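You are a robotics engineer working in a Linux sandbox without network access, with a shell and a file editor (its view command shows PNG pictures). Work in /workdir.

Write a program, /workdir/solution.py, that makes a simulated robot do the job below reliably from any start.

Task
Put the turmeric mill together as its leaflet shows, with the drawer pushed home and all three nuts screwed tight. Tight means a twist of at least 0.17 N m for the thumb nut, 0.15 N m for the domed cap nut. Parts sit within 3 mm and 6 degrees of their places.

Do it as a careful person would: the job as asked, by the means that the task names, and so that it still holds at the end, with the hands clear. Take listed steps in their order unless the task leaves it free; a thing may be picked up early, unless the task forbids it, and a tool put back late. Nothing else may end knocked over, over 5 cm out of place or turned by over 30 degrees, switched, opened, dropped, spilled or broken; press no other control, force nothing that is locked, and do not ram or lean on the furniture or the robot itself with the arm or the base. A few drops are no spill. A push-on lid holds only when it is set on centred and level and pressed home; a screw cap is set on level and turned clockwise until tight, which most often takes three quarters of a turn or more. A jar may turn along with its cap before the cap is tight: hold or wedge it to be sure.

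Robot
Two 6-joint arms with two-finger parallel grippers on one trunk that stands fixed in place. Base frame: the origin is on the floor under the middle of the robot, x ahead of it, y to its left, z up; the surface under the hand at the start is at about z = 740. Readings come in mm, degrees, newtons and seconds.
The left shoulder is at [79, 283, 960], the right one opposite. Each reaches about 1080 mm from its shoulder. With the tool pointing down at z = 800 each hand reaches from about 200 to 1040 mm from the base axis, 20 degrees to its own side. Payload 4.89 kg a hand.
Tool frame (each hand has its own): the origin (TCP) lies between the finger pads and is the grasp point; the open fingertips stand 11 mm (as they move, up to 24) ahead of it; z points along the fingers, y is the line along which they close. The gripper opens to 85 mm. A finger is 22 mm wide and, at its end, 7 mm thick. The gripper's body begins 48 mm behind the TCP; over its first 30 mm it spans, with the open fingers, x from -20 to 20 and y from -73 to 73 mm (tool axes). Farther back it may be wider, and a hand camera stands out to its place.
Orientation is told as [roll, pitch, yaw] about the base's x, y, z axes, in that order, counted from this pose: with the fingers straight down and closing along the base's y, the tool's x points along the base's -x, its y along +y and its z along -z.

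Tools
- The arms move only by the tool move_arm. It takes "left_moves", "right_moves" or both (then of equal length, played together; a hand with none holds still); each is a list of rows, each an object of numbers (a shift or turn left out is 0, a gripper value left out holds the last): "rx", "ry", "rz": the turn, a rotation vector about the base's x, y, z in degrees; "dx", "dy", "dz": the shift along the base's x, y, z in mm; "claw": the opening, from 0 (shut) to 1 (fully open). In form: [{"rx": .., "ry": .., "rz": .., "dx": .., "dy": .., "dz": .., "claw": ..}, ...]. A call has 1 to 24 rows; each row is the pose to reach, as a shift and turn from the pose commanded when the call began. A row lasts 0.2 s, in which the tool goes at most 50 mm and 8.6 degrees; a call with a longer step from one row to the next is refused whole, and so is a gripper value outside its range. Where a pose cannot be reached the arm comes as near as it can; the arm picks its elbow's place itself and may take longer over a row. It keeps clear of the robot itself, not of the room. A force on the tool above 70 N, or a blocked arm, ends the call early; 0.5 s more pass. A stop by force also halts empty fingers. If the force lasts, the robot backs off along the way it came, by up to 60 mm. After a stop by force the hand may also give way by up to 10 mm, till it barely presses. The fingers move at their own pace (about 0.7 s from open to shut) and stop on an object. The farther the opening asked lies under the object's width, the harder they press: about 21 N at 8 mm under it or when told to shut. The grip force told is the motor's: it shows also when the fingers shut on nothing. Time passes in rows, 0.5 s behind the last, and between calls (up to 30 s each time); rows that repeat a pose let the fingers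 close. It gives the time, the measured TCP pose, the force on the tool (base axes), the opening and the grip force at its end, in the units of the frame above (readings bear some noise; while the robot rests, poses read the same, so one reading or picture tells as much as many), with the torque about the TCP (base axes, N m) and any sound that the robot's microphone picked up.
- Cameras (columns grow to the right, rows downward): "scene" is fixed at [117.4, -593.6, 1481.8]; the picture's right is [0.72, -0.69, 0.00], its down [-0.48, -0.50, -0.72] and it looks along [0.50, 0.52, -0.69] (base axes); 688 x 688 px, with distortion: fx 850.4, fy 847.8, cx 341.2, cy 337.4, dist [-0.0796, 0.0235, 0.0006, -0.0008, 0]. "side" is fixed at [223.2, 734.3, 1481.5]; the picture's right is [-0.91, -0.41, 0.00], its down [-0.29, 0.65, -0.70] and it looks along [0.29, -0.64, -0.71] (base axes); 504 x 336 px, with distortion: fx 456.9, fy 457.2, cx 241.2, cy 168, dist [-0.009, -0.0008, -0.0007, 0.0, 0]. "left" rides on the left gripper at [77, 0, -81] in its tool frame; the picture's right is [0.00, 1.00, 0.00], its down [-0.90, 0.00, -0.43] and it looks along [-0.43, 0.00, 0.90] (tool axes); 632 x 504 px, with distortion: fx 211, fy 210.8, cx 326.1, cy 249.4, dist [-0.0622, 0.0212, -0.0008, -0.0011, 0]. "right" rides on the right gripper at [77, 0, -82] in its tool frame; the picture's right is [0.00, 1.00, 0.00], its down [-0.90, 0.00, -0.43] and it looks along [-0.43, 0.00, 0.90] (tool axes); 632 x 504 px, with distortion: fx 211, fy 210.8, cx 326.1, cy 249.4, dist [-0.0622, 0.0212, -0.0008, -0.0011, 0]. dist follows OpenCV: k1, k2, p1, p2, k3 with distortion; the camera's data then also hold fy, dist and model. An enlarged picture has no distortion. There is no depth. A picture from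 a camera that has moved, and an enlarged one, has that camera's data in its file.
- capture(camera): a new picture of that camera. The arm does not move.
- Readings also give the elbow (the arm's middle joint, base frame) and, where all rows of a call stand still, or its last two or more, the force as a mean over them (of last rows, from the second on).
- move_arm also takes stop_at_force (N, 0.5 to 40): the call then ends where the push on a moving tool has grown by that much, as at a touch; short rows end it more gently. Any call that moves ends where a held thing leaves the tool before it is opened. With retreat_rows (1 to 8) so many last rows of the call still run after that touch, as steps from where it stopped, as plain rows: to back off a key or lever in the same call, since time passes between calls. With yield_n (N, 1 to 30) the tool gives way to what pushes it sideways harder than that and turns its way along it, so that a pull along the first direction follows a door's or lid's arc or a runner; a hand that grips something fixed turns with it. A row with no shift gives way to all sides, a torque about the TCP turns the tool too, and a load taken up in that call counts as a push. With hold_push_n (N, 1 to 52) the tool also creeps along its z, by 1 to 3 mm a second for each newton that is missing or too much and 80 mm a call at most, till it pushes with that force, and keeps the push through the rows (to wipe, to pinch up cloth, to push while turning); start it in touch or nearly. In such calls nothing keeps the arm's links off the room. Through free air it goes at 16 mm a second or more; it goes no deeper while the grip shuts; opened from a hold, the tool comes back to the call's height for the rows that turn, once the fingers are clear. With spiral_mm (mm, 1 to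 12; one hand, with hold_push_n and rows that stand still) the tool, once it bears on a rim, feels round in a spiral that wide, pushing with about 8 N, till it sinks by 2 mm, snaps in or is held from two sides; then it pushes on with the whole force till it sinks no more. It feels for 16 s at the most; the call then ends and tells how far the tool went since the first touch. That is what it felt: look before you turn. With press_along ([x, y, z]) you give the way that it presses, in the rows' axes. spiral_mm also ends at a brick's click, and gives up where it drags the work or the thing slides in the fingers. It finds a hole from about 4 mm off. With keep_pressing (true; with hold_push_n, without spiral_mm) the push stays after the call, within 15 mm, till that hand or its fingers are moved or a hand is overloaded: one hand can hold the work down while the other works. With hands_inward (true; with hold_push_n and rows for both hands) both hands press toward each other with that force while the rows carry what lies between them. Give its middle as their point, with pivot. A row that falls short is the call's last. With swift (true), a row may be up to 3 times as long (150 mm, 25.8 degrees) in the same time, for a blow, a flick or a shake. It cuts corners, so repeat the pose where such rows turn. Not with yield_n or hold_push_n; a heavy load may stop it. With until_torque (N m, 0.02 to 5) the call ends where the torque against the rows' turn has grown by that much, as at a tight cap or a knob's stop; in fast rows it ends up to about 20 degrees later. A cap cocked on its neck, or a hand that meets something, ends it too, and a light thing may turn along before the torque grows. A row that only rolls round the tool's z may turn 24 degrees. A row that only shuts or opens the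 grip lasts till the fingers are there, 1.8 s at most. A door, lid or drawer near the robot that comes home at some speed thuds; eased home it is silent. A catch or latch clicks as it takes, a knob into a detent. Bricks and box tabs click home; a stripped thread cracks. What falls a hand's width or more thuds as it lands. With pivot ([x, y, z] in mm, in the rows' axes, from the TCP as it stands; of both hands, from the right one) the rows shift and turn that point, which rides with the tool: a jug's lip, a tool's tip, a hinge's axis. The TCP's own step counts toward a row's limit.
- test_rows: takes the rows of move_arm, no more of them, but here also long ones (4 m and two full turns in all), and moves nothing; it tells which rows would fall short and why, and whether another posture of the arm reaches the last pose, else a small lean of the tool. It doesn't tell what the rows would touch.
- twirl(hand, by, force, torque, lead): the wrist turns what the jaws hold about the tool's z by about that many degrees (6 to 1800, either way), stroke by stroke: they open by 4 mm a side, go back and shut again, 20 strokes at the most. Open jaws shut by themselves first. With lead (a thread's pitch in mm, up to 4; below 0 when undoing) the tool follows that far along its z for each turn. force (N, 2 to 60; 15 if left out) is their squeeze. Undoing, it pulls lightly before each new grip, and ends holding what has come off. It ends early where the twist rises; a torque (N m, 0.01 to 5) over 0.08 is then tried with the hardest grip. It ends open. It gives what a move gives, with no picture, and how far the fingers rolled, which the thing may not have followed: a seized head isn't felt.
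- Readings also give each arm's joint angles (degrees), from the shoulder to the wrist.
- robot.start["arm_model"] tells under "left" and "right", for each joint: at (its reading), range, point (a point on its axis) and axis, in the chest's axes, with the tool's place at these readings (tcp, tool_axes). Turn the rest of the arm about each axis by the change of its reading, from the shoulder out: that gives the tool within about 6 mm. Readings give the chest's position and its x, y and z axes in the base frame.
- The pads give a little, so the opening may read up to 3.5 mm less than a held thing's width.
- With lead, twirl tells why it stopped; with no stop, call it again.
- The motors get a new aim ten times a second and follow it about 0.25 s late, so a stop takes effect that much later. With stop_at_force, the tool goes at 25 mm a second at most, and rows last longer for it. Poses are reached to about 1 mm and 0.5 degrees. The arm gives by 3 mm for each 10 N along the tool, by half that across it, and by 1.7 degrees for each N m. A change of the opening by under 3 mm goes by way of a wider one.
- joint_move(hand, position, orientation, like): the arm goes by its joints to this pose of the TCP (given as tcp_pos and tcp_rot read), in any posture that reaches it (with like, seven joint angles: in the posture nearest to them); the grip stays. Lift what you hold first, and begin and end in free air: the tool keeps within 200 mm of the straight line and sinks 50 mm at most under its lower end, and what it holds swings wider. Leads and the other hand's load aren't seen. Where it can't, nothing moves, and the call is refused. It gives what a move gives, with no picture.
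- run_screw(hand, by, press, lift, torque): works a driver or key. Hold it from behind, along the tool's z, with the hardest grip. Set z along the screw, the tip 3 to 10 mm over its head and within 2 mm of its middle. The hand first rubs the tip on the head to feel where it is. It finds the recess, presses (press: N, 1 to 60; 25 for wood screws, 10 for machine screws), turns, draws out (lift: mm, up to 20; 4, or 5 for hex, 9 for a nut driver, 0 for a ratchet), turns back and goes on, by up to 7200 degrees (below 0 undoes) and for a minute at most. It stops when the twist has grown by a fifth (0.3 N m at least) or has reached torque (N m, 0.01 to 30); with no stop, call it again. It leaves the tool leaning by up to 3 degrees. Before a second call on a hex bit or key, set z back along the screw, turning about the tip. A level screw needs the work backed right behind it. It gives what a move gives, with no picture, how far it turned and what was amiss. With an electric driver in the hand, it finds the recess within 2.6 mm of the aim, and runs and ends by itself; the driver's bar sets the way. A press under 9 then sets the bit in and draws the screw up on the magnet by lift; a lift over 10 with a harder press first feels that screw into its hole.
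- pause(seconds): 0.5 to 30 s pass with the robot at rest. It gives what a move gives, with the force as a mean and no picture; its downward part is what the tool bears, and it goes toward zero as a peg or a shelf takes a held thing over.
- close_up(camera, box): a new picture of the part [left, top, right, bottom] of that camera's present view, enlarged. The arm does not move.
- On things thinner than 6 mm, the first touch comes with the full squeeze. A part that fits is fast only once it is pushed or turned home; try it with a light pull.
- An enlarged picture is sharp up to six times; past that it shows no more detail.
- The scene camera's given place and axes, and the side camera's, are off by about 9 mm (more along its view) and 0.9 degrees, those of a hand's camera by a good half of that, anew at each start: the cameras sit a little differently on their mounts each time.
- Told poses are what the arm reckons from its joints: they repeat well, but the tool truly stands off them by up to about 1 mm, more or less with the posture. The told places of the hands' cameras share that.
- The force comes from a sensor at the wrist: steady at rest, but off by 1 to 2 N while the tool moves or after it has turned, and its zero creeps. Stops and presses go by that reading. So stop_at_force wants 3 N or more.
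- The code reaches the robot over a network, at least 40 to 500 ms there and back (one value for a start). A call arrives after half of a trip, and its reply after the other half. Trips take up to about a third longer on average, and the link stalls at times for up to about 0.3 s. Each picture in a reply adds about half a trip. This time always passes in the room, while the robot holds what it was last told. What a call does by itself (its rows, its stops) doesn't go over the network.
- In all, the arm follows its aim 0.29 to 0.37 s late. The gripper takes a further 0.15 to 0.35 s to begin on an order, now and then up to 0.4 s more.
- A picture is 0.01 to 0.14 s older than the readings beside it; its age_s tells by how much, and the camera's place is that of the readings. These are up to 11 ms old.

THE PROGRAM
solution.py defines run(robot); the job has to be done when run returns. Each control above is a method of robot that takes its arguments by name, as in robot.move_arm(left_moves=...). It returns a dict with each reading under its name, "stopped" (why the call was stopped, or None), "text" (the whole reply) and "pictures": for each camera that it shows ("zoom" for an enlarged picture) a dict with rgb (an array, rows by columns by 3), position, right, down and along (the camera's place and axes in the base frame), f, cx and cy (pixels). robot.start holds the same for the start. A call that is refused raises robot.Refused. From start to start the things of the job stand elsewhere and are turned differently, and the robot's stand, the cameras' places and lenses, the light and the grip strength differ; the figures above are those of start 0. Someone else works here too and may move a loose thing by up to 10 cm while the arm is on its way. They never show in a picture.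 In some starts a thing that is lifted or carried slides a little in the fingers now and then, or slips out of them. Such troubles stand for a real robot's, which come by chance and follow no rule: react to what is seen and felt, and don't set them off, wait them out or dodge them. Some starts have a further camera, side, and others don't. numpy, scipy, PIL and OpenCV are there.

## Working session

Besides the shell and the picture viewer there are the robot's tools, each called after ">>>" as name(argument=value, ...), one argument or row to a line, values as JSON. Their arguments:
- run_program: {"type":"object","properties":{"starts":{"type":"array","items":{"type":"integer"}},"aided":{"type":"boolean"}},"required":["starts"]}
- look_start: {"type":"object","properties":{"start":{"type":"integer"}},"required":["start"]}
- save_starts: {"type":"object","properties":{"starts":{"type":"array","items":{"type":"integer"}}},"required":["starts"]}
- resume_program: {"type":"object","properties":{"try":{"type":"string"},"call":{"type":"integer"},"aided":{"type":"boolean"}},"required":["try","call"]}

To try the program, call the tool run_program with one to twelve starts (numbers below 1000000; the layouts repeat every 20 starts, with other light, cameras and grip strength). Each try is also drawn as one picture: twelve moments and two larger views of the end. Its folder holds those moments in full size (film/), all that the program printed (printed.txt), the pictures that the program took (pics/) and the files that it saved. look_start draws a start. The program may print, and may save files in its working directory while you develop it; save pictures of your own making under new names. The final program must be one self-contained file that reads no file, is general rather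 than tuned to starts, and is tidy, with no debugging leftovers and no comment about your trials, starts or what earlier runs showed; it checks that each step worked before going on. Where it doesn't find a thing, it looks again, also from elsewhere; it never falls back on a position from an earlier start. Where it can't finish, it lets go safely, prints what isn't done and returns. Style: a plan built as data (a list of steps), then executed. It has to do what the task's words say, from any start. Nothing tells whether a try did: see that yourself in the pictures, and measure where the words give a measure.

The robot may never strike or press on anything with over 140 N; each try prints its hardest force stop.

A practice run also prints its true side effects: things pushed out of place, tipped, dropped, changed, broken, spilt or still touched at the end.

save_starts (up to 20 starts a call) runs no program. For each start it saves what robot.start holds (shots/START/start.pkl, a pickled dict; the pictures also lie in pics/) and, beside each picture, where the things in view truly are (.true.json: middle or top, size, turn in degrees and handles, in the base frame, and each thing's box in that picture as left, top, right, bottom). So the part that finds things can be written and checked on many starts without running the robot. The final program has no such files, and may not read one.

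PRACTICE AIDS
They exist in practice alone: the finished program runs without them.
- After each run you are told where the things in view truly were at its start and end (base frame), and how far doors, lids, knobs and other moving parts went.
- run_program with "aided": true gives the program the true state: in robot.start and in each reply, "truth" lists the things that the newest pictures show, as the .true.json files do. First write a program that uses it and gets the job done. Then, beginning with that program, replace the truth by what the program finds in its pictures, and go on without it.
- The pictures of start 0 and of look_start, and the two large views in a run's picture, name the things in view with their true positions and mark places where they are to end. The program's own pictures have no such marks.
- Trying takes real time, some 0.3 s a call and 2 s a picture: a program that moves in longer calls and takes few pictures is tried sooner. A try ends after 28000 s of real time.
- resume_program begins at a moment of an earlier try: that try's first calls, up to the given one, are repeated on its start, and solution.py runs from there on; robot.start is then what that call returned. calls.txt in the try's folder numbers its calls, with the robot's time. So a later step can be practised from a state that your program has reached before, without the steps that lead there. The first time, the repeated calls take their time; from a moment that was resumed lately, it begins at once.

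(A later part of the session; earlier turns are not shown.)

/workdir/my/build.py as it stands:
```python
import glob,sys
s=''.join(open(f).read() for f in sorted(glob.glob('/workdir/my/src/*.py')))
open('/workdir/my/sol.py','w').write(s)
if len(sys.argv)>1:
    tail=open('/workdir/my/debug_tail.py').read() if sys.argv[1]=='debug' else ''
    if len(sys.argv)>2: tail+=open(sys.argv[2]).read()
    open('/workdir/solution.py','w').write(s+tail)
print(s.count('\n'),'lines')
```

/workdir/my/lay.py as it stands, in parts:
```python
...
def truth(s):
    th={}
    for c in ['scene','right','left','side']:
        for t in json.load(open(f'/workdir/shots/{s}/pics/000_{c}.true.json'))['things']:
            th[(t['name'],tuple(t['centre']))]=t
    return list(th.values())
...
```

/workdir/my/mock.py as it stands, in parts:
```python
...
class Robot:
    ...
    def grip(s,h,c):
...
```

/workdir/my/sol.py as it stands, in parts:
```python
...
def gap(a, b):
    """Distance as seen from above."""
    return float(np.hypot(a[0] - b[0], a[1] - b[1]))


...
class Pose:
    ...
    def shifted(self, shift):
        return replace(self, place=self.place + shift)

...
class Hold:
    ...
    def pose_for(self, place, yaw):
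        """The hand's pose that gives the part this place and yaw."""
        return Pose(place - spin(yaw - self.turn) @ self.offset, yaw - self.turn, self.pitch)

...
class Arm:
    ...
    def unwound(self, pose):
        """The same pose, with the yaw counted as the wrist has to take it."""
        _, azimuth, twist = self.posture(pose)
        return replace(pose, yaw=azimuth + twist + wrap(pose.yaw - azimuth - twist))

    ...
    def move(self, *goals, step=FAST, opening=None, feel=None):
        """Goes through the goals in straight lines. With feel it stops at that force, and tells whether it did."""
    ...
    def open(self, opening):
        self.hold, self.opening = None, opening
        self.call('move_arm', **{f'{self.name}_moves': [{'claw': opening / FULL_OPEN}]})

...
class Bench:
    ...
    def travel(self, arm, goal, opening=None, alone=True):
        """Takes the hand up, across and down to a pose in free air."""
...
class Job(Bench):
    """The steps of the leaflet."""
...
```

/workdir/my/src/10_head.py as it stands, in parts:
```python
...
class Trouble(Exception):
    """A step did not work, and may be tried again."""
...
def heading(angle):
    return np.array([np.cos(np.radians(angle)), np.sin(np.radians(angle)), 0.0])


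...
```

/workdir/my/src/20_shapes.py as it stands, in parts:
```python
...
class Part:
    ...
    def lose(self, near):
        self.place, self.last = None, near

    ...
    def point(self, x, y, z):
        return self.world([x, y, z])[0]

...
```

```bash
cd /workdir/my; cat > mkdrop2.py <<'EOF'
from lay import truth
# (x, y) of release in the box's frame, and the sideways run (mm in one row) during which the fingers open
S=[((40,-20),0),((-35,30),20),((0,14),0),((20,-8),0),((50,10),30),((-10,-45),12),((0,30),45),((-25,-5),25),((62,0),0),((10,10),40)]
T=[([t for t in truth(n) if t['name']=='mill box'][0]['centre'][:2],{'burr shaft':s}) for n,s in enumerate(S)]
open('x_drop2.py','w').write(f'''
_STAGE={T!r}
_lower=Job.lower
def _staged(self,arm,seat,yaw):
    off=min(_STAGE,key=lambda s:gap(s[0],self.box.place))[1].pop(seat.shape.name,None)
    if off is None: return _lower(self,arm,seat,yaw)
    off,run=off
    place=self.box.point(seat.spot[0]+off[0],seat.spot[1]+off[1],seat.entry+20)
    pose=arm.unwound(arm.hold.pose_for(place,yaw+arm.hold.turn))
    way=heading(pose.yaw+90)
    self.travel(arm,pose.shifted(-way*run*2))
    part=arm.hold.part
    if run:
        arm.hold=None
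        arm.move(pose.shifted(way*run*0.5),step=run/2,opening=60)
    else: arm.open(part.shape.grip.opening)
    part.lose(arm.aim.place)
    raise Trouble(f'STAGED DROP {{off}}')
Job.lower=_staged
PLAN=[s for s in PLAN if 'drawer' not in s[0]]
_D['stop']='set the hopper on its studs'
''')
EOF
python3 mkdrop2.py; python3 build.py debug x_drop2.py
```

```text
2100 lines
```

>>> run_program(
  starts=[220,221,222,223,224,225,226,227,228,229],
  aided=true,
)

```text
start 220: the program ran to its end; ended at 258 s after 115 calls; force stops 0; side effects: none; picture: runs/031_start220/film.png
truly, at the start (base frame, mm): mill box middle [568.0, -17.0, 787.0], turned -97.0 degrees; mill drawer middle [603.0, 161.0, 761.0], turned -9.0 degrees; ring burr middle [437.0, 213.0, 755.0], turned 56.0 degrees; burr shaft middle [729.0, 122.0, 803.0], turned -95.0 degrees; mill hopper middle [541.0, -196.0, 766.0], turned -96.0 degrees; hopper lid middle [547.0, 312.0, 753.0], turned 160.0 degrees; grind collar middle [708.0, 204.0, 746.0], turned -126.0 degrees; mill crank middle [701.0, -150.0, 758.0], turned 114.0 degrees; thumb nut middle [357.0, -21.0, 748.0], turned 46.0 degrees; thumb nut middle [415.0, -140.0, 748.0], turned 44.0 degrees; domed cap nut middle [446.0, 18.0, 750.0], turned -54.0 degrees; mill leaflet middle [874.0, -99.0, 873.0], turned -92.0 degrees; day turntable middle [590.0, -425.0, 767.0], turned -90.0 degrees; bearing ring middle [725.0, -515.0, 746.0], turned -90.0 degrees
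truly, at the end (base frame, mm): mill box middle [568.0, -17.0, 787.0], turned -97.0 degrees; mill drawer middle [603.0, 161.0, 761.0], turned -9.0 degrees; ring burr middle [568.0, -16.0, 815.0], turned 49.0 degrees; burr shaft middle [568.0, -17.0, 863.0], turned 142.0 degrees; mill hopper middle [541.0, -196.0, 766.0], turned -96.0 degrees; hopper lid middle [547.0, 312.0, 753.0], turned 160.0 degrees; grind collar middle [708.0, 204.0, 746.0], turned -126.0 degrees; mill crank middle [701.0, -150.0, 758.0], turned 114.0 degrees; thumb nut middle [357.0, -21.0, 748.0], turned 46.0 degrees; thumb nut middle [415.0, -140.0, 748.0], turned 44.0 degrees; domed cap nut middle [446.0, 18.0, 750.0], turned -54.0 degrees; day turntable middle [590.0, -425.0, 767.0], turned -90.0 degrees; mill leaflet middle [874.0, -99.0, 873.0], turned -92.0 degrees; carousel foot middle [590.0, -640.0, 815.0], turned -90.0 degrees; bearing ring middle [725.0, -515.0, 746.0], turned -90.0 degrees; column sleeve middle [722.0, -592.0, 764.0], turned -90.0 degrees
53 Could not stand the burr shaft in it: STAGED DROP (40, -20).
54 Could not stand the burr shaft in it: the left arm was stopped: stopped in row 4 (left hand): the held thing left the tool; the commanded pose is now the measured one.
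55 Could not stand the burr shaft in it: the burr shaft has slipped out of the fingers.
115 ended early

start 221: the program ran to its end; ended at 1863 s after 769 calls; force stops 0; side effects: none; picture: runs/031_start221/film.png
truly, at the start (base frame, mm): mill box middle [606.0, -118.0, 787.0], turned -94.0 degrees; mill drawer middle [636.0, 84.0, 761.0], turned -75.0 degrees; ring burr middle [755.0, 79.0, 755.0], turned -18.0 degrees; burr shaft middle [777.0, -25.0, 803.0], turned -71.0 degrees; mill hopper middle [646.0, -311.0, 766.0], turned -92.0 degrees; hopper lid middle [389.0, 64.0, 753.0], turned -94.0 degrees; grind collar middle [422.0, -142.0, 746.0], turned -90.0 degrees; mill crank middle [753.0, -231.0, 758.0], turned -86.0 degrees; thumb nut middle [721.0, -8.0, 748.0], turned -147.0 degrees; thumb nut middle [722.0, -88.0, 748.0], turned -50.0 degrees; domed cap nut middle [486.0, -241.0, 750.0], turned -75.0 degrees; day turntable middle [640.0, -525.0, 767.0], turned -90.0 degrees
truly, at the end (base frame, mm): mill box middle [606.0, -118.0, 787.0], turned -94.0 degrees; mill drawer middle [636.0, 84.0, 761.0], turned -75.0 degrees; ring burr middle [607.0, -118.0, 815.0], turned -22.0 degrees; burr shaft middle [704.0, -128.0, 792.0], turned -106.0 degrees; mill hopper middle [646.0, -311.0, 766.0], turned -92.0 degrees; hopper lid middle [389.0, 64.0, 753.0], turned -94.0 degrees; grind collar middle [422.0, -142.0, 746.0], turned -90.0 degrees; mill crank middle [779.0, -344.0, 758.0], turned -42.0 degrees; thumb nut middle [710.0, 2.0, 748.0], turned -147.0 degrees; thumb nut middle [650.0, 2.0, 748.0], turned 40.0 degrees; domed cap nut middle [486.0, -241.0, 750.0], turned -75.0 degrees; day turntable middle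 [640.0, -525.0, 767.0], turned -90.0 degrees; carousel foot middle [640.0, -740.0, 815.0], turned -90.0 degrees
46 Could not stand the burr shaft in it: STAGED DROP (-35, 30).
217 Could not stand the burr shaft in it: the right arm fell short.
388 Could not stand the burr shaft in it: the right arm fell short.
623 Could not stand the burr shaft in it: the burr shaft could not be taken.
695 Could not stand the burr shaft in it: the burr shaft could not be taken.
766 Could not stand the burr shaft in it: the burr shaft could not be taken.
769 Not done: stand the burr shaft in it; set the hopper on its studs; screw the first thumb nut tight; screw the second thumb nut tight; put the lid on; put the collar on; put the crank on; screw the cap nut tight; point the crank as the leaflet shows.

start 222: the program ran to its end; ended at 219 s after 94 calls; force stops 0; side effects: none; picture: runs/031_start222/film.png
truly, at the start (base frame, mm): mill box middle [649.0, -73.0, 787.0], turned -92.0 degrees; mill drawer middle [523.0, 79.0, 761.0], turned -103.0 degrees; ring burr middle [790.0, -34.0, 755.0], turned 120.0 degrees; burr shaft middle [730.0, 87.0, 803.0], turned -88.0 degrees; mill hopper middle [708.0, -275.0, 766.0], turned -93.0 degrees; hopper lid middle [552.0, 232.0, 753.0], turned -168.0 degrees; grind collar middle [802.0, 108.0, 746.0], turned -23.0 degrees; mill crank middle [830.0, -215.0, 758.0], turned -113.0 degrees; thumb nut middle [495.0, -290.0, 748.0], turned -5.0 degrees; thumb nut middle [561.0, -223.0, 748.0], turned -71.0 degrees; domed cap nut middle [510.0, -116.0, 750.0], turned -145.0 degrees; day turntable middle [690.0, -475.0, 767.0], turned -90.0 degrees; carousel foot middle [690.0, -690.0, 815.0], turned -90.0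 degrees; bearing ring middle [825.0, -565.0, 746.0], turned -90.0 degrees
truly, at the end (base frame, mm): mill box middle [649.0, -73.0, 787.0], turned -92.0 degrees; mill drawer middle [523.0, 79.0, 761.0], turned -103.0 degrees; ring burr middle [650.0, -73.0, 815.0], turned 119.0 degrees; burr shaft middle [649.0, -74.0, 863.0], turned -170.0 degrees; mill hopper middle [708.0, -275.0, 766.0], turned -93.0 degrees; hopper lid middle [552.0, 232.0, 753.0], turned -168.0 degrees; grind collar middle [802.0, 108.0, 746.0], turned -23.0 degrees; mill crank middle [830.0, -215.0, 758.0], turned -113.0 degrees; thumb nut middle [495.0, -290.0, 748.0], turned -5.0 degrees; thumb nut middle [561.0, -223.0, 748.0], turned -71.0 degrees; domed cap nut middle [510.0, -116.0, 750.0], turned -145.0 degrees; mill leaflet middle [979.0, -81.0, 873.0], turned -89.0 degrees
56 Could not stand the burr shaft in it: STAGED DROP (0, 14).
94 ended early

start 223: the program ran to its end; ended at 160 s after 67 calls; force stops 0; side effects: none; picture: runs/031_start223/film.png
truly, at the start (base frame, mm): mill box middle [668.0, -109.0, 787.0], turned -103.0 degrees; mill drawer middle [702.0, 63.0, 761.0], turned 167.0 degrees; ring burr middle [491.0, -2.0, 755.0], turned -20.0 degrees; burr shaft middle [807.0, -51.0, 803.0], turned -121.0 degrees; mill hopper middle [702.0, -303.0, 766.0], turned -90.0 degrees; hopper lid middle [674.0, 198.0, 753.0], turned -154.0 degrees; grind collar middle [578.0, 79.0, 746.0], turned -53.0 degrees; mill crank middle [818.0, -227.0, 758.0], turned -76.0 degrees; thumb nut middle [550.0, -337.0, 748.0], turned -21.0 degrees; thumb nut middle [498.0, -175.0, 748.0], turned 51.0 degrees; domed cap nut middle [519.0, -71.0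, 750.0], turned 166.0 degrees; day turntable middle [690.0, -525.0, 767.0], turned -90.0 degrees
truly, at the end (base frame, mm): mill box middle [668.0, -109.0, 787.0], turned -103.0 degrees; mill drawer middle [702.0, 63.0, 761.0], turned 167.0 degrees; ring burr middle [668.0, -109.0, 815.0], turned -18.0 degrees; burr shaft middle [668.0, -109.0, 863.0], turned -111.0 degrees; mill hopper middle [702.0, -303.0, 766.0], turned -90.0 degrees; hopper lid middle [674.0, 198.0, 753.0], turned -154.0 degrees; grind collar middle [578.0, 79.0, 746.0], turned -53.0 degrees; mill crank middle [818.0, -227.0, 758.0], turned -76.0 degrees; thumb nut middle [550.0, -337.0, 748.0], turned -21.0 degrees; thumb nut middle [498.0, -175.0, 748.0], turned 51.0 degrees; domed cap nut middle [519.0, -71.0, 750.0], turned 166.0 degrees; mill leaflet middle [963.0, -125.0, 873.0], turned -91.0 degrees
47 Could not stand the burr shaft in it: STAGED DROP (20, -8).
67 ended early

start 224: the program ran to its end; ended at 151 s after 68 calls; force stops 0; side effects: none; picture: runs/031_start224/film.png
truly, at the start (base frame, mm): mill box middle [663.0, -31.0, 787.0], turned -89.0 degrees; mill drawer middle [542.0, 275.0, 761.0], turned 164.0 degrees; ring burr middle [703.0, 189.0, 755.0], turned 44.0 degrees; burr shaft middle [798.0, 71.0, 803.0], turned -68.0 degrees; mill hopper middle [707.0, -199.0, 766.0], turned -90.0 degrees; hopper lid middle [482.0, 100.0, 753.0], turned -71.0 degrees; grind collar middle [760.0, 325.0, 746.0], turned -42.0 degrees; mill crank middle [820.0, -206.0, 758.0], turned 79.0 degrees; thumb nut middle [776.0, -12.0, 748.0], turned 120.0 degrees; thumb nut middle [518.0, 1.0, 748.0], turned -77.0 degrees; domed cap nut middle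 [511.0, -66.0, 750.0], turned -15.0 degrees; day turntable middle [690.0, -425.0, 767.0], turned -90.0 degrees
truly, at the end (base frame, mm): mill box middle [663.0, -31.0, 787.0], turned -89.0 degrees; mill drawer middle [542.0, 275.0, 761.0], turned 164.0 degrees; ring burr middle [664.0, -30.0, 815.0], turned 46.0 degrees; burr shaft middle [663.0, -31.0, 863.0], turned -90.0 degrees; mill hopper middle [707.0, -199.0, 766.0], turned -90.0 degrees; hopper lid middle [482.0, 100.0, 753.0], turned -71.0 degrees; grind collar middle [760.0, 325.0, 746.0], turned -42.0 degrees; mill crank middle [820.0, -206.0, 758.0], turned 79.0 degrees; thumb nut middle [776.0, -12.0, 748.0], turned 120.0 degrees; thumb nut middle [518.0, 1.0, 748.0], turned -77.0 degrees; domed cap nut middle [511.0, -66.0, 750.0], turned -15.0 degrees; mill leaflet middle [979.0, 37.0, 873.0], turned -90.0 degrees; day turntable middle [690.0, -425.0, 767.0], turned -90.0 degrees
49 Could not stand the burr shaft in it: STAGED DROP (50, 10).
68 ended early

start 225: the program ran to its end; ended at 185 s after 80 calls; force stops 0; side effects: none; picture: runs/031_start225/film.png
truly, at the start (base frame, mm): mill box middle [643.0, 107.0, 787.0], turned -86.0 degrees; mill drawer middle [424.0, 183.0, 761.0], turned 29.0 degrees; ring burr middle [649.0, 448.0, 755.0], turned -37.0 degrees; burr shaft middle [784.0, 242.0, 803.0], turned -60.0 degrees; mill hopper middle [697.0, -92.0, 766.0], turned -73.0 degrees; hopper lid middle [553.0, 272.0, 753.0], turned -115.0 degrees; grind collar middle [757.0, 361.0, 746.0], turned -43.0 degrees; mill crank middle [448.0, 32.0, 758.0], turned 88.0 degrees; thumb nut middle [818.0, 59.0, 748.0], turned -134.0 degrees; thumb nut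 middle [527.0, -208.0, 748.0], turned -178.0 degrees; domed cap nut middle [817.0, -94.0, 750.0], turned 4.0 degrees; day turntable middle [690.0, -325.0, 767.0], turned -90.0 degrees
truly, at the end (base frame, mm): mill box middle [643.0, 107.0, 787.0], turned -86.0 degrees; mill drawer middle [424.0, 183.0, 761.0], turned 29.0 degrees; ring burr middle [643.0, 108.0, 815.0], turned -31.0 degrees; burr shaft middle [642.0, 108.0, 863.0], turned -53.0 degrees; mill hopper middle [697.0, -92.0, 766.0], turned -73.0 degrees; hopper lid middle [553.0, 272.0, 753.0], turned -115.0 degrees; grind collar middle [757.0, 361.0, 746.0], turned -43.0 degrees; mill crank middle [448.0, 32.0, 758.0], turned 88.0 degrees; thumb nut middle [818.0, 59.0, 748.0], turned -134.0 degrees; thumb nut middle [527.0, -208.0, 748.0], turned -178.0 degrees; domed cap nut middle [817.0, -94.0, 750.0], turned 4.0 degrees; mill leaflet middle [963.0, 45.0, 873.0], turned -91.0 degrees; carousel foot middle [690.0, -540.0, 815.0], turned -90.0 degrees; day turntable middle [690.0, -325.0, 767.0], turned -90.0 degrees
53 Could not stand the burr shaft in it: STAGED DROP (-10, -45).
80 ended early

start 226: the program ran to its end; ended at 273 s after 120 calls; force stops 0; side effects: none; picture: runs/031_start226/film.png
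truly, at the start (base frame, mm): mill box middle [631.0, -25.0, 787.0], turned -83.0 degrees; mill drawer middle [532.0, 115.0, 761.0], turned -88.0 degrees; ring burr middle [515.0, 218.0, 755.0], turned 79.0 degrees; burr shaft middle [751.0, 136.0, 803.0], turned -80.0 degrees; mill hopper middle [592.0, -217.0, 766.0], turned -76.0 degrees; hopper lid middle [557.0, 322.0, 753.0], turned 87.0 degrees; grind collar middle [769.0, -6.0, 746.0], turned 151.0 degrees; mill crank middle [731.0, -191.0, 758.0], turned -106.0 degrees; thumb nut middle [413.0, -176.0, 748.0], turned 156.0 degrees; thumb nut middle [471.0, -33.0, 748.0], turned 36.0 degrees; domed cap nut middle [395.0, -283.0, 750.0], turned -134.0 degrees; day turntable middle [640.0, -425.0, 767.0], turned -90.0 degrees; bearing ring middle [775.0, -515.0, 746.0], turned -90.0 degrees; carousel foot middle [640.0, -640.0, 815.0], turned -90.0 degrees; column sleeve middle [772.0, -592.0, 764.0], turned -90.0 degrees
truly, at the end (base frame, mm): mill box middle [631.0, -25.0, 787.0], turned -83.0 degrees; mill drawer middle [532.0, 115.0, 761.0], turned -88.0 degrees; ring burr middle [632.0, -24.0, 815.0], turned 86.0 degrees; burr shaft middle [632.0, -25.0, 863.0], turned 29.0 degrees; mill hopper middle [592.0, -217.0, 766.0], turned -76.0 degrees; hopper lid middle [557.0, 322.0, 753.0], turned 87.0 degrees; grind collar middle [670.0, 115.0, 746.0], turned -115.0 degrees; mill crank middle [731.0, -191.0, 758.0], turned -106.0 degrees; thumb nut middle [413.0, -176.0, 748.0], turned 156.0 degrees; thumb nut middle [471.0, -33.0, 748.0], turned 36.0 degrees; domed cap nut middle [395.0, -283.0, 750.0], turned -134.0 degrees; mill leaflet middle [923.0, -24.0, 873.0], turned -88.0 degrees; day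 turntable middle [640.0, -425.0, 767.0], turned -90.0 degrees; carousel foot middle [640.0, -640.0, 815.0], turned -90.0 degrees; bearing ring middle [775.0, -515.0, 746.0], turned -90.0 degrees; column sleeve middle [772.0, -592.0, 764.0], turned -90.0 degrees
49 Could not stand the burr shaft in it: STAGED DROP (0, 30).
120 ended early

start 227: the program ran to its end; ended at 726 s after 274 calls; force stops 0; side effects: none; picture: runs/031_start227/film.png
truly, at the start (base frame, mm): mill box middle [543.0, 41.0, 787.0], turned -98.0 degrees; mill drawer middle [581.0, 227.0, 761.0], turned 15.0 degrees; ring burr middle [474.0, 250.0, 755.0], turned 53.0 degrees; burr shaft middle [665.0, 34.0, 803.0], turned -92.0 degrees; mill hopper middle [589.0, -161.0, 766.0], turned -77.0 degrees; hopper lid middle [591.0, 367.0, 753.0], turned -128.0 degrees; grind collar middle [332.0, 173.0, 746.0], turned -152.0 degrees; mill crank middle [700.0, 241.0, 758.0], turned 117.0 degrees; thumb nut middle [715.0, -233.0, 748.0], turned -28.0 degrees; thumb nut middle [702.0, -46.0, 748.0], turned -106.0 degrees; domed cap nut middle [477.0, -205.0, 750.0], turned 78.0 degrees; day turntable middle [590.0, -375.0, 767.0], turned -90.0 degrees; bearing ring middle [725.0, -465.0, 746.0], turned -90.0 degrees; column sleeve middle [722.0, -542.0, 764.0], turned -90.0 degrees; carousel foot middle [590.0, -590.0, 815.0], turned -90.0 degrees; carousel leaflet middle [889.0, -590.0, 873.0], turned -90.0 degrees
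truly, at the end (base frame, mm): mill box middle [543.0, 41.0, 787.0], turned -98.0 degrees; mill drawer middle [581.0, 227.0, 761.0], turned 15.0 degrees; ring burr middle [543.0, 43.0, 815.0], turned 60.0 degrees; burr shaft middle [536.0, 82.0, 858.0], turned -65.0 degrees; mill hopper middle [589.0, -161.0, 766.0], turned -77.0 degrees; hopper lid middle [591.0, 367.0, 753.0], turned -128.0 degrees; grind collar middle [332.0, 173.0, 746.0], turned -152.0 degrees; mill crank middle [700.0, 241.0, 758.0], turned 117.0 degrees; thumb nut middle [715.0, -233.0, 748.0], turned -28.0 degrees; thumb nut middle [627.0, 12.0, 748.0], turned 17.0 degrees; domed cap nut middle [477.0, -205.0, 750.0], turned 78.0 degrees; day turntable middle [590.0, -375.0, 767.0], turned -90.0 degrees; carousel foot middle [590.0, -590.0, 815.0], turned -90.0 degrees; column sleeve middle [722.0, -542.0, 764.0], turned -90.0 degrees; ginger shot bottle middle [615.0, -718.0, 782.0], turned -99.0 degrees; bearing ring middle [725.0, -465.0, 746.0], turned -90.0 degrees
47 Could not stand the burr shaft in it: STAGED DROP (-25, -5).
180 Could not stand the burr shaft in it: the burr shaft could not be taken.
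224 Could not stand the burr shaft in it: the burr shaft could not be taken.
271 Could not stand the burr shaft in it: the burr shaft could not be taken.
274 Not done: stand the burr shaft in it; set the hopper on its studs; screw the first thumb nut tight; screw the second thumb nut tight; put the lid on; put the collar on; put the crank on; screw the cap nut tight; point the crank as the leaflet shows.

start 228: the program ran to its end; ended at 134 s after 61 calls; force stops 0; side effects: none; picture: runs/031_start228/film.png
truly, at the start (base frame, mm): mill box middle [654.0, 14.0, 787.0], turned -90.0 degrees; mill drawer middle [463.0, 13.0, 761.0], turned -66.0 degrees; ring burr middle [661.0, 195.0, 755.0], turned -168.0 degrees; burr shaft middle [788.0, 94.0, 803.0], turned -95.0 degrees; mill hopper middle [653.0, -159.0, 766.0], turned -90.0 degrees; hopper lid middle [778.0, 376.0, 753.0], turned 42.0 degrees; grind collar middle [584.0, 366.0, 746.0], turned 114.0 degrees; mill crank middle [798.0, -31.0, 758.0], turned 110.0 degrees; thumb nut middle [787.0, -148.0, 748.0], turned 49.0 degrees; thumb nut middle [517.0, -123.0, 748.0], turned 85.0 degrees; domed cap nut middle [523.0, -200.0, 750.0], turned -7.0 degrees; day turntable middle [690.0, -375.0, 767.0], turned -90.0 degrees; bearing ring middle [825.0, -465.0, 746.0], turned -90.0 degrees; column sleeve middle [822.0, -542.0, 764.0], turned -90.0 degrees; carousel foot middle [690.0, -590.0, 815.0], turned -90.0 degrees; mill leaflet middle [959.0, -1.0, 873.0], turned -96.0 degrees
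truly, at the end (base frame, mm): mill box middle [654.0, 14.0, 787.0], turned -90.0 degrees; mill drawer middle [463.0, 13.0, 761.0], turned -66.0 degrees; ring burr middle [655.0, 14.0, 815.0], turned -168.0 degrees; burr shaft middle [653.0, 14.0, 863.0], turned -109.0 degrees; mill hopper middle [653.0, -159.0, 766.0], turned -90.0 degrees; hopper lid middle [778.0, 376.0, 753.0], turned 42.0 degrees; grind collar middle [584.0, 366.0, 746.0], turned 114.0 degrees; mill crank middle [798.0, -31.0, 758.0], turned 110.0 degrees; thumb nut middle [787.0, -148.0, 748.0], turned 49.0 degrees; thumb nut middle [517.0, -123.0, 748.0], turned 85.0 degrees; domed cap nut middle [523.0, -200.0, 750.0], turned -7.0 degrees; mill leaflet middle [959.0, -1.0, 873.0], turned -96.0 degrees; day turntable middle [690.0, -375.0, 767.0], turned -90.0 degrees; carousel foot middle [690.0, -590.0, 815.0], turned -90.0 degrees; ginger shot bottle middle [715.0, -718.0, 782.0], turned -99.0 degrees
43 Could not stand the burr shaft in it: the burr shaft has slipped out of the fingers.
61 ended early

start 229: the program ran to its end; ended at 219 s after 95 calls; force stops 0; side effects: none; picture: runs/031_start229/film.png
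truly, at the start (base frame, mm): mill box middle [467.0, -67.0, 787.0], turned -89.0 degrees; mill drawer middle [540.0, 65.0, 761.0], turned 88.0 degrees; ring burr middle [429.0, 231.0, 755.0], turned 155.0 degrees; burr shaft middle [647.0, -3.0, 803.0], turned -69.0 degrees; mill hopper middle [648.0, -265.0, 766.0], turned -105.0 degrees; hopper lid middle [574.0, 230.0, 753.0], turned 108.0 degrees; grind collar middle [411.0, 144.0, 746.0], turned 84.0 degrees; mill crank middle [711.0, -104.0, 758.0], turned -98.0 degrees; thumb nut middle [636.0, 95.0, 748.0], turned 66.0 degrees; thumb nut middle [490.0, -175.0, 748.0], turned -61.0 degrees; domed cap nut middle [533.0, -243.0, 750.0], turned -62.0 degrees; day turntable middle [590.0, -475.0, 767.0], turned -90.0 degrees
truly, at the end (base frame, mm): mill box middle [467.0, -67.0, 787.0], turned -89.0 degrees; mill drawer middle [540.0, 65.0, 761.0], turned 88.0 degrees; ring burr middle [467.0, -67.0, 815.0], turned 157.0 degrees; burr shaft middle [467.0, -67.0, 863.0], turned -138.0 degrees; mill hopper middle [648.0, -265.0, 766.0], turned -105.0 degrees; hopper lid middle [574.0, 230.0, 753.0], turned 108.0 degrees; grind collar middle [411.0, 144.0, 746.0], turned 84.0 degrees; mill crank middle [711.0, -104.0, 758.0], turned -98.0 degrees; thumb nut middle [636.0, 95.0, 748.0], turned 66.0 degrees; thumb nut middle [491.0, -176.0, 748.0], turned -59.0 degrees; domed cap nut middle [533.0, -243.0, 750.0], turned -62.0 degrees; mill leaflet middle [873.0, -126.0, 873.0], turned -88.0 degrees; compress cloth middle [773.0, 575.0, 749.0], its own corners [[662.0, 719.0, 741.0], [856.0, 717.0, 744.0], [868.0, 447.0, 741.0], [669.0, 439.0, 741.0]], 45% lying open
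49 Could not stand the burr shaft in it: STAGED DROP (10, 10).
95 ended early
```

```bash
cd /workdir/my; for r in 031_start221 031_start227 031_start220; do echo == $r; grep -n -E '^!!!|find_resting.*score|ALL|measure' ../runs/$r/log.txt | awk '/STAGED/{on=1} on{ if ($0 ~ /ALL/) { match($0,/burr shaft[^;]*/); print "   ALL", substr($0,RSTART,RLENGTH) } else print substr($0,1,170) }' | head -14; done; grep -n "close_up" ../runs/031_start221/log.txt | sed -n 18,24p | cut -c1-120;  grep -n "close_up" ../runs/031_start227/log.txt | sed -n 18,24p | cut -c1-120; grep -B3 "fell short" ../runs/031_start221/log.txt | cut -c1-330
```

```text
== 031_start221
89:!!! 46 Could not stand the burr shaft in it: STAGED DROP (-35, 30).
   ALL burr shaft [704.0, -128.0] z[731.0, 854.0] y-106.0 t144
108:    find_resting view 58 burr shaft -> tilt 95.3 burr shaft [789.6, -150.4, 817.4] yaw 271.2 score 0.56 ERR [85.6, -22.4, 86.4] yaw 17.2 tilt 144
111:    find_resting view 60 burr shaft -> tilt 95.3 burr shaft [682.0, -89.5, 817.4] yaw 85.1 score 0.51 ERR [-22.0, 38.5, 86.4] yaw -168.9 tilt 144
115:    find_resting view 62 burr shaft -> tilt 95.3 burr shaft [675.8, -168.7, 817.4] yaw 271.0 score 0.33 ERR [-28.2, -40.7, 86.4] yaw 17.0 tilt 144
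123:    find_resting view 68 burr shaft -> tilt 95.3 burr shaft [884.2, 323.2, 739.9] yaw 190.0 score 0.44 ERR [180.2, 451.2, 8.9] yaw -64.0 tilt 144
126:    find_resting view 70 burr shaft -> tilt 95.3 burr shaft [703.9, 326.7, 739.9] yaw 358.5 score 0.34 ERR [-0.1, 454.7, 8.9] yaw 104.5 tilt 144
133:    find_resting view 74 burr shaft -> tilt 95.3 burr shaft [1018.0, 315.9, 739.9] yaw 180.7 score 0.53 ERR [314.0, 443.9, 8.9] yaw -73.3 tilt 144
136:    find_resting view 76 burr shaft -> tilt 95.3 burr shaft [985.5, 326.1, 739.9] yaw 180.1 score 0.34 ERR [281.5, 454.1, 8.9] yaw -73.9 tilt 144
139:    find_resting view 78 burr shaft -> tilt 95.3 burr shaft [888.6, 325.7, 739.9] yaw 179.8 score 0.31 ERR [184.6, 453.7, 8.9] yaw -74.2 tilt 144
157:    find_resting view 89 burr shaft -> tilt 95.3 burr shaft [679.3, -111.6, 817.4] yaw 278.8 score 0.39 ERR [-24.7, 16.4, 86.4] yaw 24.8 tilt 144
163:    find_resting view 93 burr shaft -> tilt 95.3 burr shaft [890.2, -326.4, 740.3] yaw 174.0 score 0.57 ERR [186.2, -198.4, 9.3] yaw -80.0 tilt 144
167:    find_resting view 96 burr shaft -> tilt 95.3 burr shaft [898.3, -535.2, 740.3] yaw -0.2 score 0.34 ERR [194.3, -407.2, 9.3] yaw 105.8 tilt 144
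174:    find_resting view 100 burr shaft -> tilt 95.3 burr shaft [563.1, 325.4, 740.3] yaw 539.6 score 0.33 ERR [-140.9, 453.4, 9.3] yaw -74.4 tilt 144
== 031_start227
90:!!! 47 Could not stand the burr shaft in it: STAGED DROP (-25, -5).
   ALL burr shaft [540.0, 75.0] z[797.0, 922.0] y-66.0 t33
103:    find_resting view 55 burr shaft -> tilt 95.3 burr shaft [727.7, 29.9, 817.0] yaw 267.6 score 0.59 ERR [187.7, -45.1, 20.0] yaw -26.4 tilt 33
106:    find_resting view 57 burr shaft -> tilt 95.3 burr shaft [547.8, 92.9, 817.0] yaw 80.8 score 0.84 ERR [7.8, 17.9, 20.0] yaw 146.8 tilt 33
109:    measure burr shaft [543.3, 84.9, 817.0] yaw 74.4 score 0.09 ERR [3.3, 9.9, 20.0] yaw 140.4 tilt 33 moved [-4.5, -8.0, 0.0] -6.4
116:    find_resting view 63 burr shaft -> tilt 95.3 burr shaft [727.5, 29.8, 817.0] yaw 267.5 score 0.60 ERR [187.5, -45.2, 20.0] yaw -26.5 tilt 33
119:    find_resting view 65 burr shaft -> tilt 95.3 burr shaft [550.6, 108.3, 817.0] yaw 260.8 score 0.74 ERR [10.6, 33.3, 20.0] yaw -33.2 tilt 33
122:    measure burr shaft [542.2, 111.0, 817.0] yaw 268.7 score 0.56 ERR [5.2, 28.0, 16.0] yaw -25.3 tilt 45 moved [-8.4, 2.6, 0.0] 7.9
125:    measure burr shaft [536.0, 116.9, 817.0] yaw 274.0 score 0.58 ERR [-0.0, 34.9, 15.0] yaw -21.0 tilt 46 moved [-6.3, 6.0, 0.0] 5.2
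128:    measure burr shaft [530.6, 110.6, 817.0] yaw 280.8 score 0.26 ERR [-5.4, 28.6, 15.0] yaw -14.2 tilt 46 moved [-5.4, -6.4, 0.0] 6.9
141:    find_resting view 79 burr shaft -> tilt 95.3 burr shaft [727.3, 29.1, 817.0] yaw 267.6 score 0.60 ERR [191.3, -52.9, 15.0] yaw -27.4 tilt 46
144:    find_resting view 81 burr shaft -> tilt 95.3 burr shaft [542.9, 104.5, 817.0] yaw 87.0 score 0.82 ERR [6.9, 22.5, 15.0] yaw 152.0 tilt 46
147:    measure burr shaft [544.3, 95.9, 817.0] yaw 78.1 score 0.07 ERR [8.3, 13.9, 15.0] yaw 143.1 tilt 46 moved [1.4, -8.6, 0.0] -8.9
151:    find_resting view 85 burr shaft -> tilt 95.3 burr shaft [535.0, 104.2, 817.0] yaw 93.8 score 0.32 ERR [-1.0, 22.2, 15.0] yaw 158.8 tilt 46
== 031_start220
102:!!! 53 Could not stand the burr shaft in it: STAGED DROP (40, -20).
   ALL burr shaft [557.0, -29.0] z[815.0, 939.0] y-97.0 t35
104:54 107.0 l move<travel<set_down<recover 11  [567.8, -18.0, 938.2] [-0.7, -0.5, -26.8] F [-1.8, -0.3, 13.9] T [-0.55, 0.35, -0.04] w 17.2 24.7 STOP ['stopped in row 4 
106:!!! 54 Could not stand the burr shaft in it: the left arm was stopped: stopped in row 4 (left hand): the held thing left the tool; the commanded pose is now the measu
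   ALL burr shaft [555.0, -30.0] z[816.0, 947.0] y-100.0 t22
108:55 109.2 l move<travel<set_down<recover 10  [675.0, -15.6, 937.4] [0.0, 0.2, -26.8] F [-0.2, -0.1, -0.1] T [0.01, -0.02, -0.01] w 0.0 18.5 STOP ['stopped in row 7 (le
110:!!! 55 Could not stand the burr shaft in it: the burr shaft has slipped out of the fingers.
   ALL burr shaft [630.0, -56.0] z[799.0, 851.0] y130.0 t97
117:    find_resting view 59 burr shaft -> tilt 95.3 burr shaft [619.9, -65.0, 817.5] yaw 43.5 score 0.79 ERR [-10.1, -9.0, 18.5] yaw -86.5 tilt 97
120:    find_resting view 61 burr shaft -> tilt 95.3 burr shaft [620.2, -65.8, 817.5] yaw 43.5 score 0.81 ERR [-9.8, -9.8, 18.5] yaw -86.5 tilt 97
123:    measure burr shaft [620.4, -64.5, 817.5] yaw 43.1 score 0.78 ERR [-9.6, -8.5, 18.5] yaw -86.9 tilt 97 moved [0.3, 1.3, 0.0] -0.5
131:    measure burr shaft [620.4, -65.5, 817.5] yaw 38.4 score 0.70 ERR [-10.6, -8.5, 18.5] yaw -87.6 tilt 97 moved [0.0, -1.0, 0.0] -4.7
141:    measure burr shaft [620.3, -65.3, 817.7] yaw 37.6 score 0.67 ERR [-10.7, -7.3, 17.7] yaw -87.4 tilt 97 moved [-0.1, 0.2, 0.0] -0.8
156:    find_resting view 90 burr shaft -> tilt 95.3 burr shaft [688.4, 49.9, 740.6] yaw 53.2 score 0.75 ERR [-7.6, -11.1, 11.6] yaw -89.8 tilt 95
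94:50 close_up {'camera': 'right', 'box': [168, 30, 484, 282]} view<_v<more_views<search
98:52 close_up {'camera': 'right', 'box': [143, 0, 500, 284]} view<_v<look_at<inspect
101:54 close_up {'camera': 'right', 'box': [143, 0, 499, 283]} view<_v<look_at<inspect
104:56 close_up {'camera': 'right', 'box': [143, 0, 499, 284]} view<_v<look_at<inspect
107:58 close_up {'camera': 'right', 'box': [77, 0, 562, 387]} view<_v<look_at<inspect
110:60 close_up {'camera': 'right', 'box': [78, 0, 563, 387]} view<_v<look_at<inspect
113:62 close_up {'camera': 'right', 'box': [168, 30, 484, 282]} view<_v<more_views<search
95:51 close_up {'camera': 'left', 'box': [168, 30, 484, 282]} view<_v<more_views<search
99:53 close_up {'camera': 'left', 'box': [151, 0, 502, 280]} view<_v<look_at<inspect
102:55 close_up {'camera': 'left', 'box': [90, 0, 563, 377]} view<_v<look_at<inspect
105:57 close_up {'camera': 'left', 'box': [91, 0, 565, 377]} view<_v<look_at<inspect
108:59 close_up {'camera': 'left', 'box': [173, 0, 484, 248]} view<_v<look_at<pick
111:61 close_up {'camera': 'left', 'box': [168, 30, 484, 282]} view<_v<more_views<search
115:63 close_up {'camera': 'left', 'box': [91, 0, 563, 376]} view<_v<look_at<inspect
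    find_part burr shaft -> None
    find_resting view 216 burr shaft -> tilt None None
217 595.0 r move<travel<inspect<search 15  [71.1, -267.8, 1037.1] [-0.1, 0.2, -129.1] F [1.9, 0.0, -1.0] T [0.05, 0.42, 0.05] w 85.3 0.1  ["right hand out of reach, approached as far as the arm can: row 9 (row 9: the arm would meet the robot's body; "]
!!! 217 Could not stand the burr shaft in it: the right arm fell short.
--
    find_part burr shaft -> None
    find_resting view 387 burr shaft -> tilt None None
388 1079.1 r move<travel<inspect<search 15  [73.8, -267.9, 1037.0] [-0.2, 0.3, -128.6] F [1.4, 0.4, -0.4] T [-0.02, 0.35, 0.05] w 85.3 0.1  ["right hand out of reach, approached as far as the arm can: row 9 (row 9: the arm would meet the robot's body; "]
!!! 388 Could not stand the burr shaft in it: the right arm fell short.
```

```bash
cd /workdir/my; python3 rd.py -w480 a.jpg 4 031_start221:50,52,58,60 031_start227:51,57,59,65; grep -n "RESTING\|find_resting.*burr shaft \[" ../runs/031_start22[2345689]/log.txt | cut -c11-180 | head -30
```

```text
1_start222/log.txt:114:    find_resting view 60 burr shaft -> tilt 95.3 burr shaft [607.6, -72.9, 816.9] yaw 176.8 score 0.76 ERR [15.6, -0.9, 21.9] yaw -86.2 tilt 105
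1_start222/log.txt:117:    find_resting view 62 burr shaft -> tilt 95.3 burr shaft [586.3, -71.7, 816.9] yaw 356.7 score 0.49 ERR [-5.7, 0.3, 21.9] yaw 93.7 tilt 105
1_start222/log.txt:126:    find_resting view 68 burr shaft -> tilt 95.3 burr shaft [839.6, -76.9, 816.9] yaw 449.2 score 0.59 ERR [247.6, -4.9, 21.9] yaw -173.8 tilt 105
1_start222/log.txt:129:    find_resting view 70 burr shaft -> tilt 95.3 burr shaft [607.0, -71.8, 816.9] yaw 178.8 score 0.81 ERR [15.0, 0.2, 21.9] yaw -84.2 tilt 105
1_start222/log.txt:145:    find_resting view 82 burr shaft -> tilt 0.0 burr shaft [490.1, -44.9, 740.3] yaw -0.0 score 0.67 ERR [0.1, 0.1, 0.3] yaw 0.0 tilt 0
1_start223/log.txt:103:    find_resting view 55 burr shaft -> tilt 0.0 burr shaft [541.6, -7.5, 740.1] yaw -0.0 score 0.69 ERR [0.6, 0.5, 0.1] yaw 0.0 tilt 0
1_start224/log.txt:99:    find_resting view 53 burr shaft -> tilt 0.0 burr shaft [672.0, -113.0, 817.1] yaw 0.0 score 0.36 ERR [-5.0, 11.0, 77.1] yaw 0.0 tilt 0
1_start224/log.txt:102:    find_resting view 55 burr shaft -> tilt 0.0 burr shaft [676.9, -123.7, 740.0] yaw 0.0 score 0.73 ERR [-0.1, 0.3, -0.0] yaw 0.0 tilt 0
1_start225/log.txt:109:    find_resting view 57 burr shaft -> tilt 0.0 burr shaft [598.2, 96.1, 817.1] yaw 0.0 score 0.83 ERR [0.2, 0.1, -0.9] yaw 0.0 tilt 0
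1_start225/log.txt:112:    find_resting view 59 burr shaft -> tilt 0.0 burr shaft [598.2, 96.1, 817.1] yaw -0.0 score 0.92 ERR [0.2, 0.1, -0.9] yaw 0.0 tilt 0
1_start226/log.txt:99:    find_resting view 53 burr shaft -> tilt 95.3 burr shaft [681.4, -22.3, 816.8] yaw 99.2 score 0.73 ERR [3.4, -14.3, 14.8] yaw 87.2 tilt 95
1_start226/log.txt:102:    find_resting view 55 burr shaft -> tilt 95.3 burr shaft [680.6, -22.2, 816.8] yaw 98.3 score 0.65 ERR [2.6, -14.2, 14.8] yaw 86.3 tilt 95
1_start226/log.txt:108:    find_resting view 59 burr shaft -> tilt 95.3 burr shaft [820.0, 64.4, 739.7] yaw 109.9 score 0.35 ERR [142.0, 72.4, -62.3] yaw 97.9 tilt 95
1_start226/log.txt:146:    find_resting view 87 burr shaft -> tilt 95.3 burr shaft [680.9, -22.3, 816.8] yaw 98.5 score 0.64 ERR [2.9, -14.3, 14.8] yaw 86.5 tilt 95
1_start226/log.txt:149:    find_resting view 89 burr shaft -> tilt 95.3 burr shaft [680.8, -22.3, 816.8] yaw 98.3 score 0.67 ERR [2.8, -14.3, 14.8] yaw 86.3 tilt 95
1_start226/log.txt:158:    find_resting view 95 burr shaft -> tilt 95.3 burr shaft [680.8, -22.2, 816.8] yaw 98.7 score 0.72 ERR [2.8, -14.2, 14.8] yaw 86.7 tilt 95
1_start226/log.txt:176:    find_resting view 108 burr shaft -> tilt 0.0 burr shaft [745.0, 118.3, 739.7] yaw -0.0 score 0.62 ERR [-0.0, 0.3, -0.3] yaw 0.0 tilt 0
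1_start228/log.txt:95:    find_resting view 49 burr shaft -> tilt 0.0 burr shaft [789.1, 93.9, 739.9] yaw 0.0 score 0.62 ERR [1.1, -0.1, -0.1] yaw 0.0 tilt 0
1_start229/log.txt:99:    find_resting view 53 burr shaft -> tilt 95.3 burr shaft [396.8, -135.4, 816.2] yaw 179.9 score 0.34 ERR [13.8, 20.6, 86.2] yaw -89.1 tilt 95
1_start229/log.txt:102:    find_resting view 55 burr shaft -> tilt 95.3 burr shaft [397.8, -156.0, 739.1] yaw 178.2 score 0.70 ERR [14.8, 0.0, 9.1] yaw -90.8 tilt 95
1_start229/log.txt:124:    find_resting view 71 burr shaft -> tilt 95.3 burr shaft [370.0, -206.4, 739.7] yaw 313.4 score 0.89 ERR [-10.0, 10.6, 9.7] yaw -90.6 tilt 95
1_start229/log.txt:141:    find_resting view 83 burr shaft -> tilt 0.0 burr shaft [350.1, -166.5, 739.7] yaw -0.0 score 0.46 ERR [0.1, -0.5, -0.3] yaw 0.0 tilt 0
```

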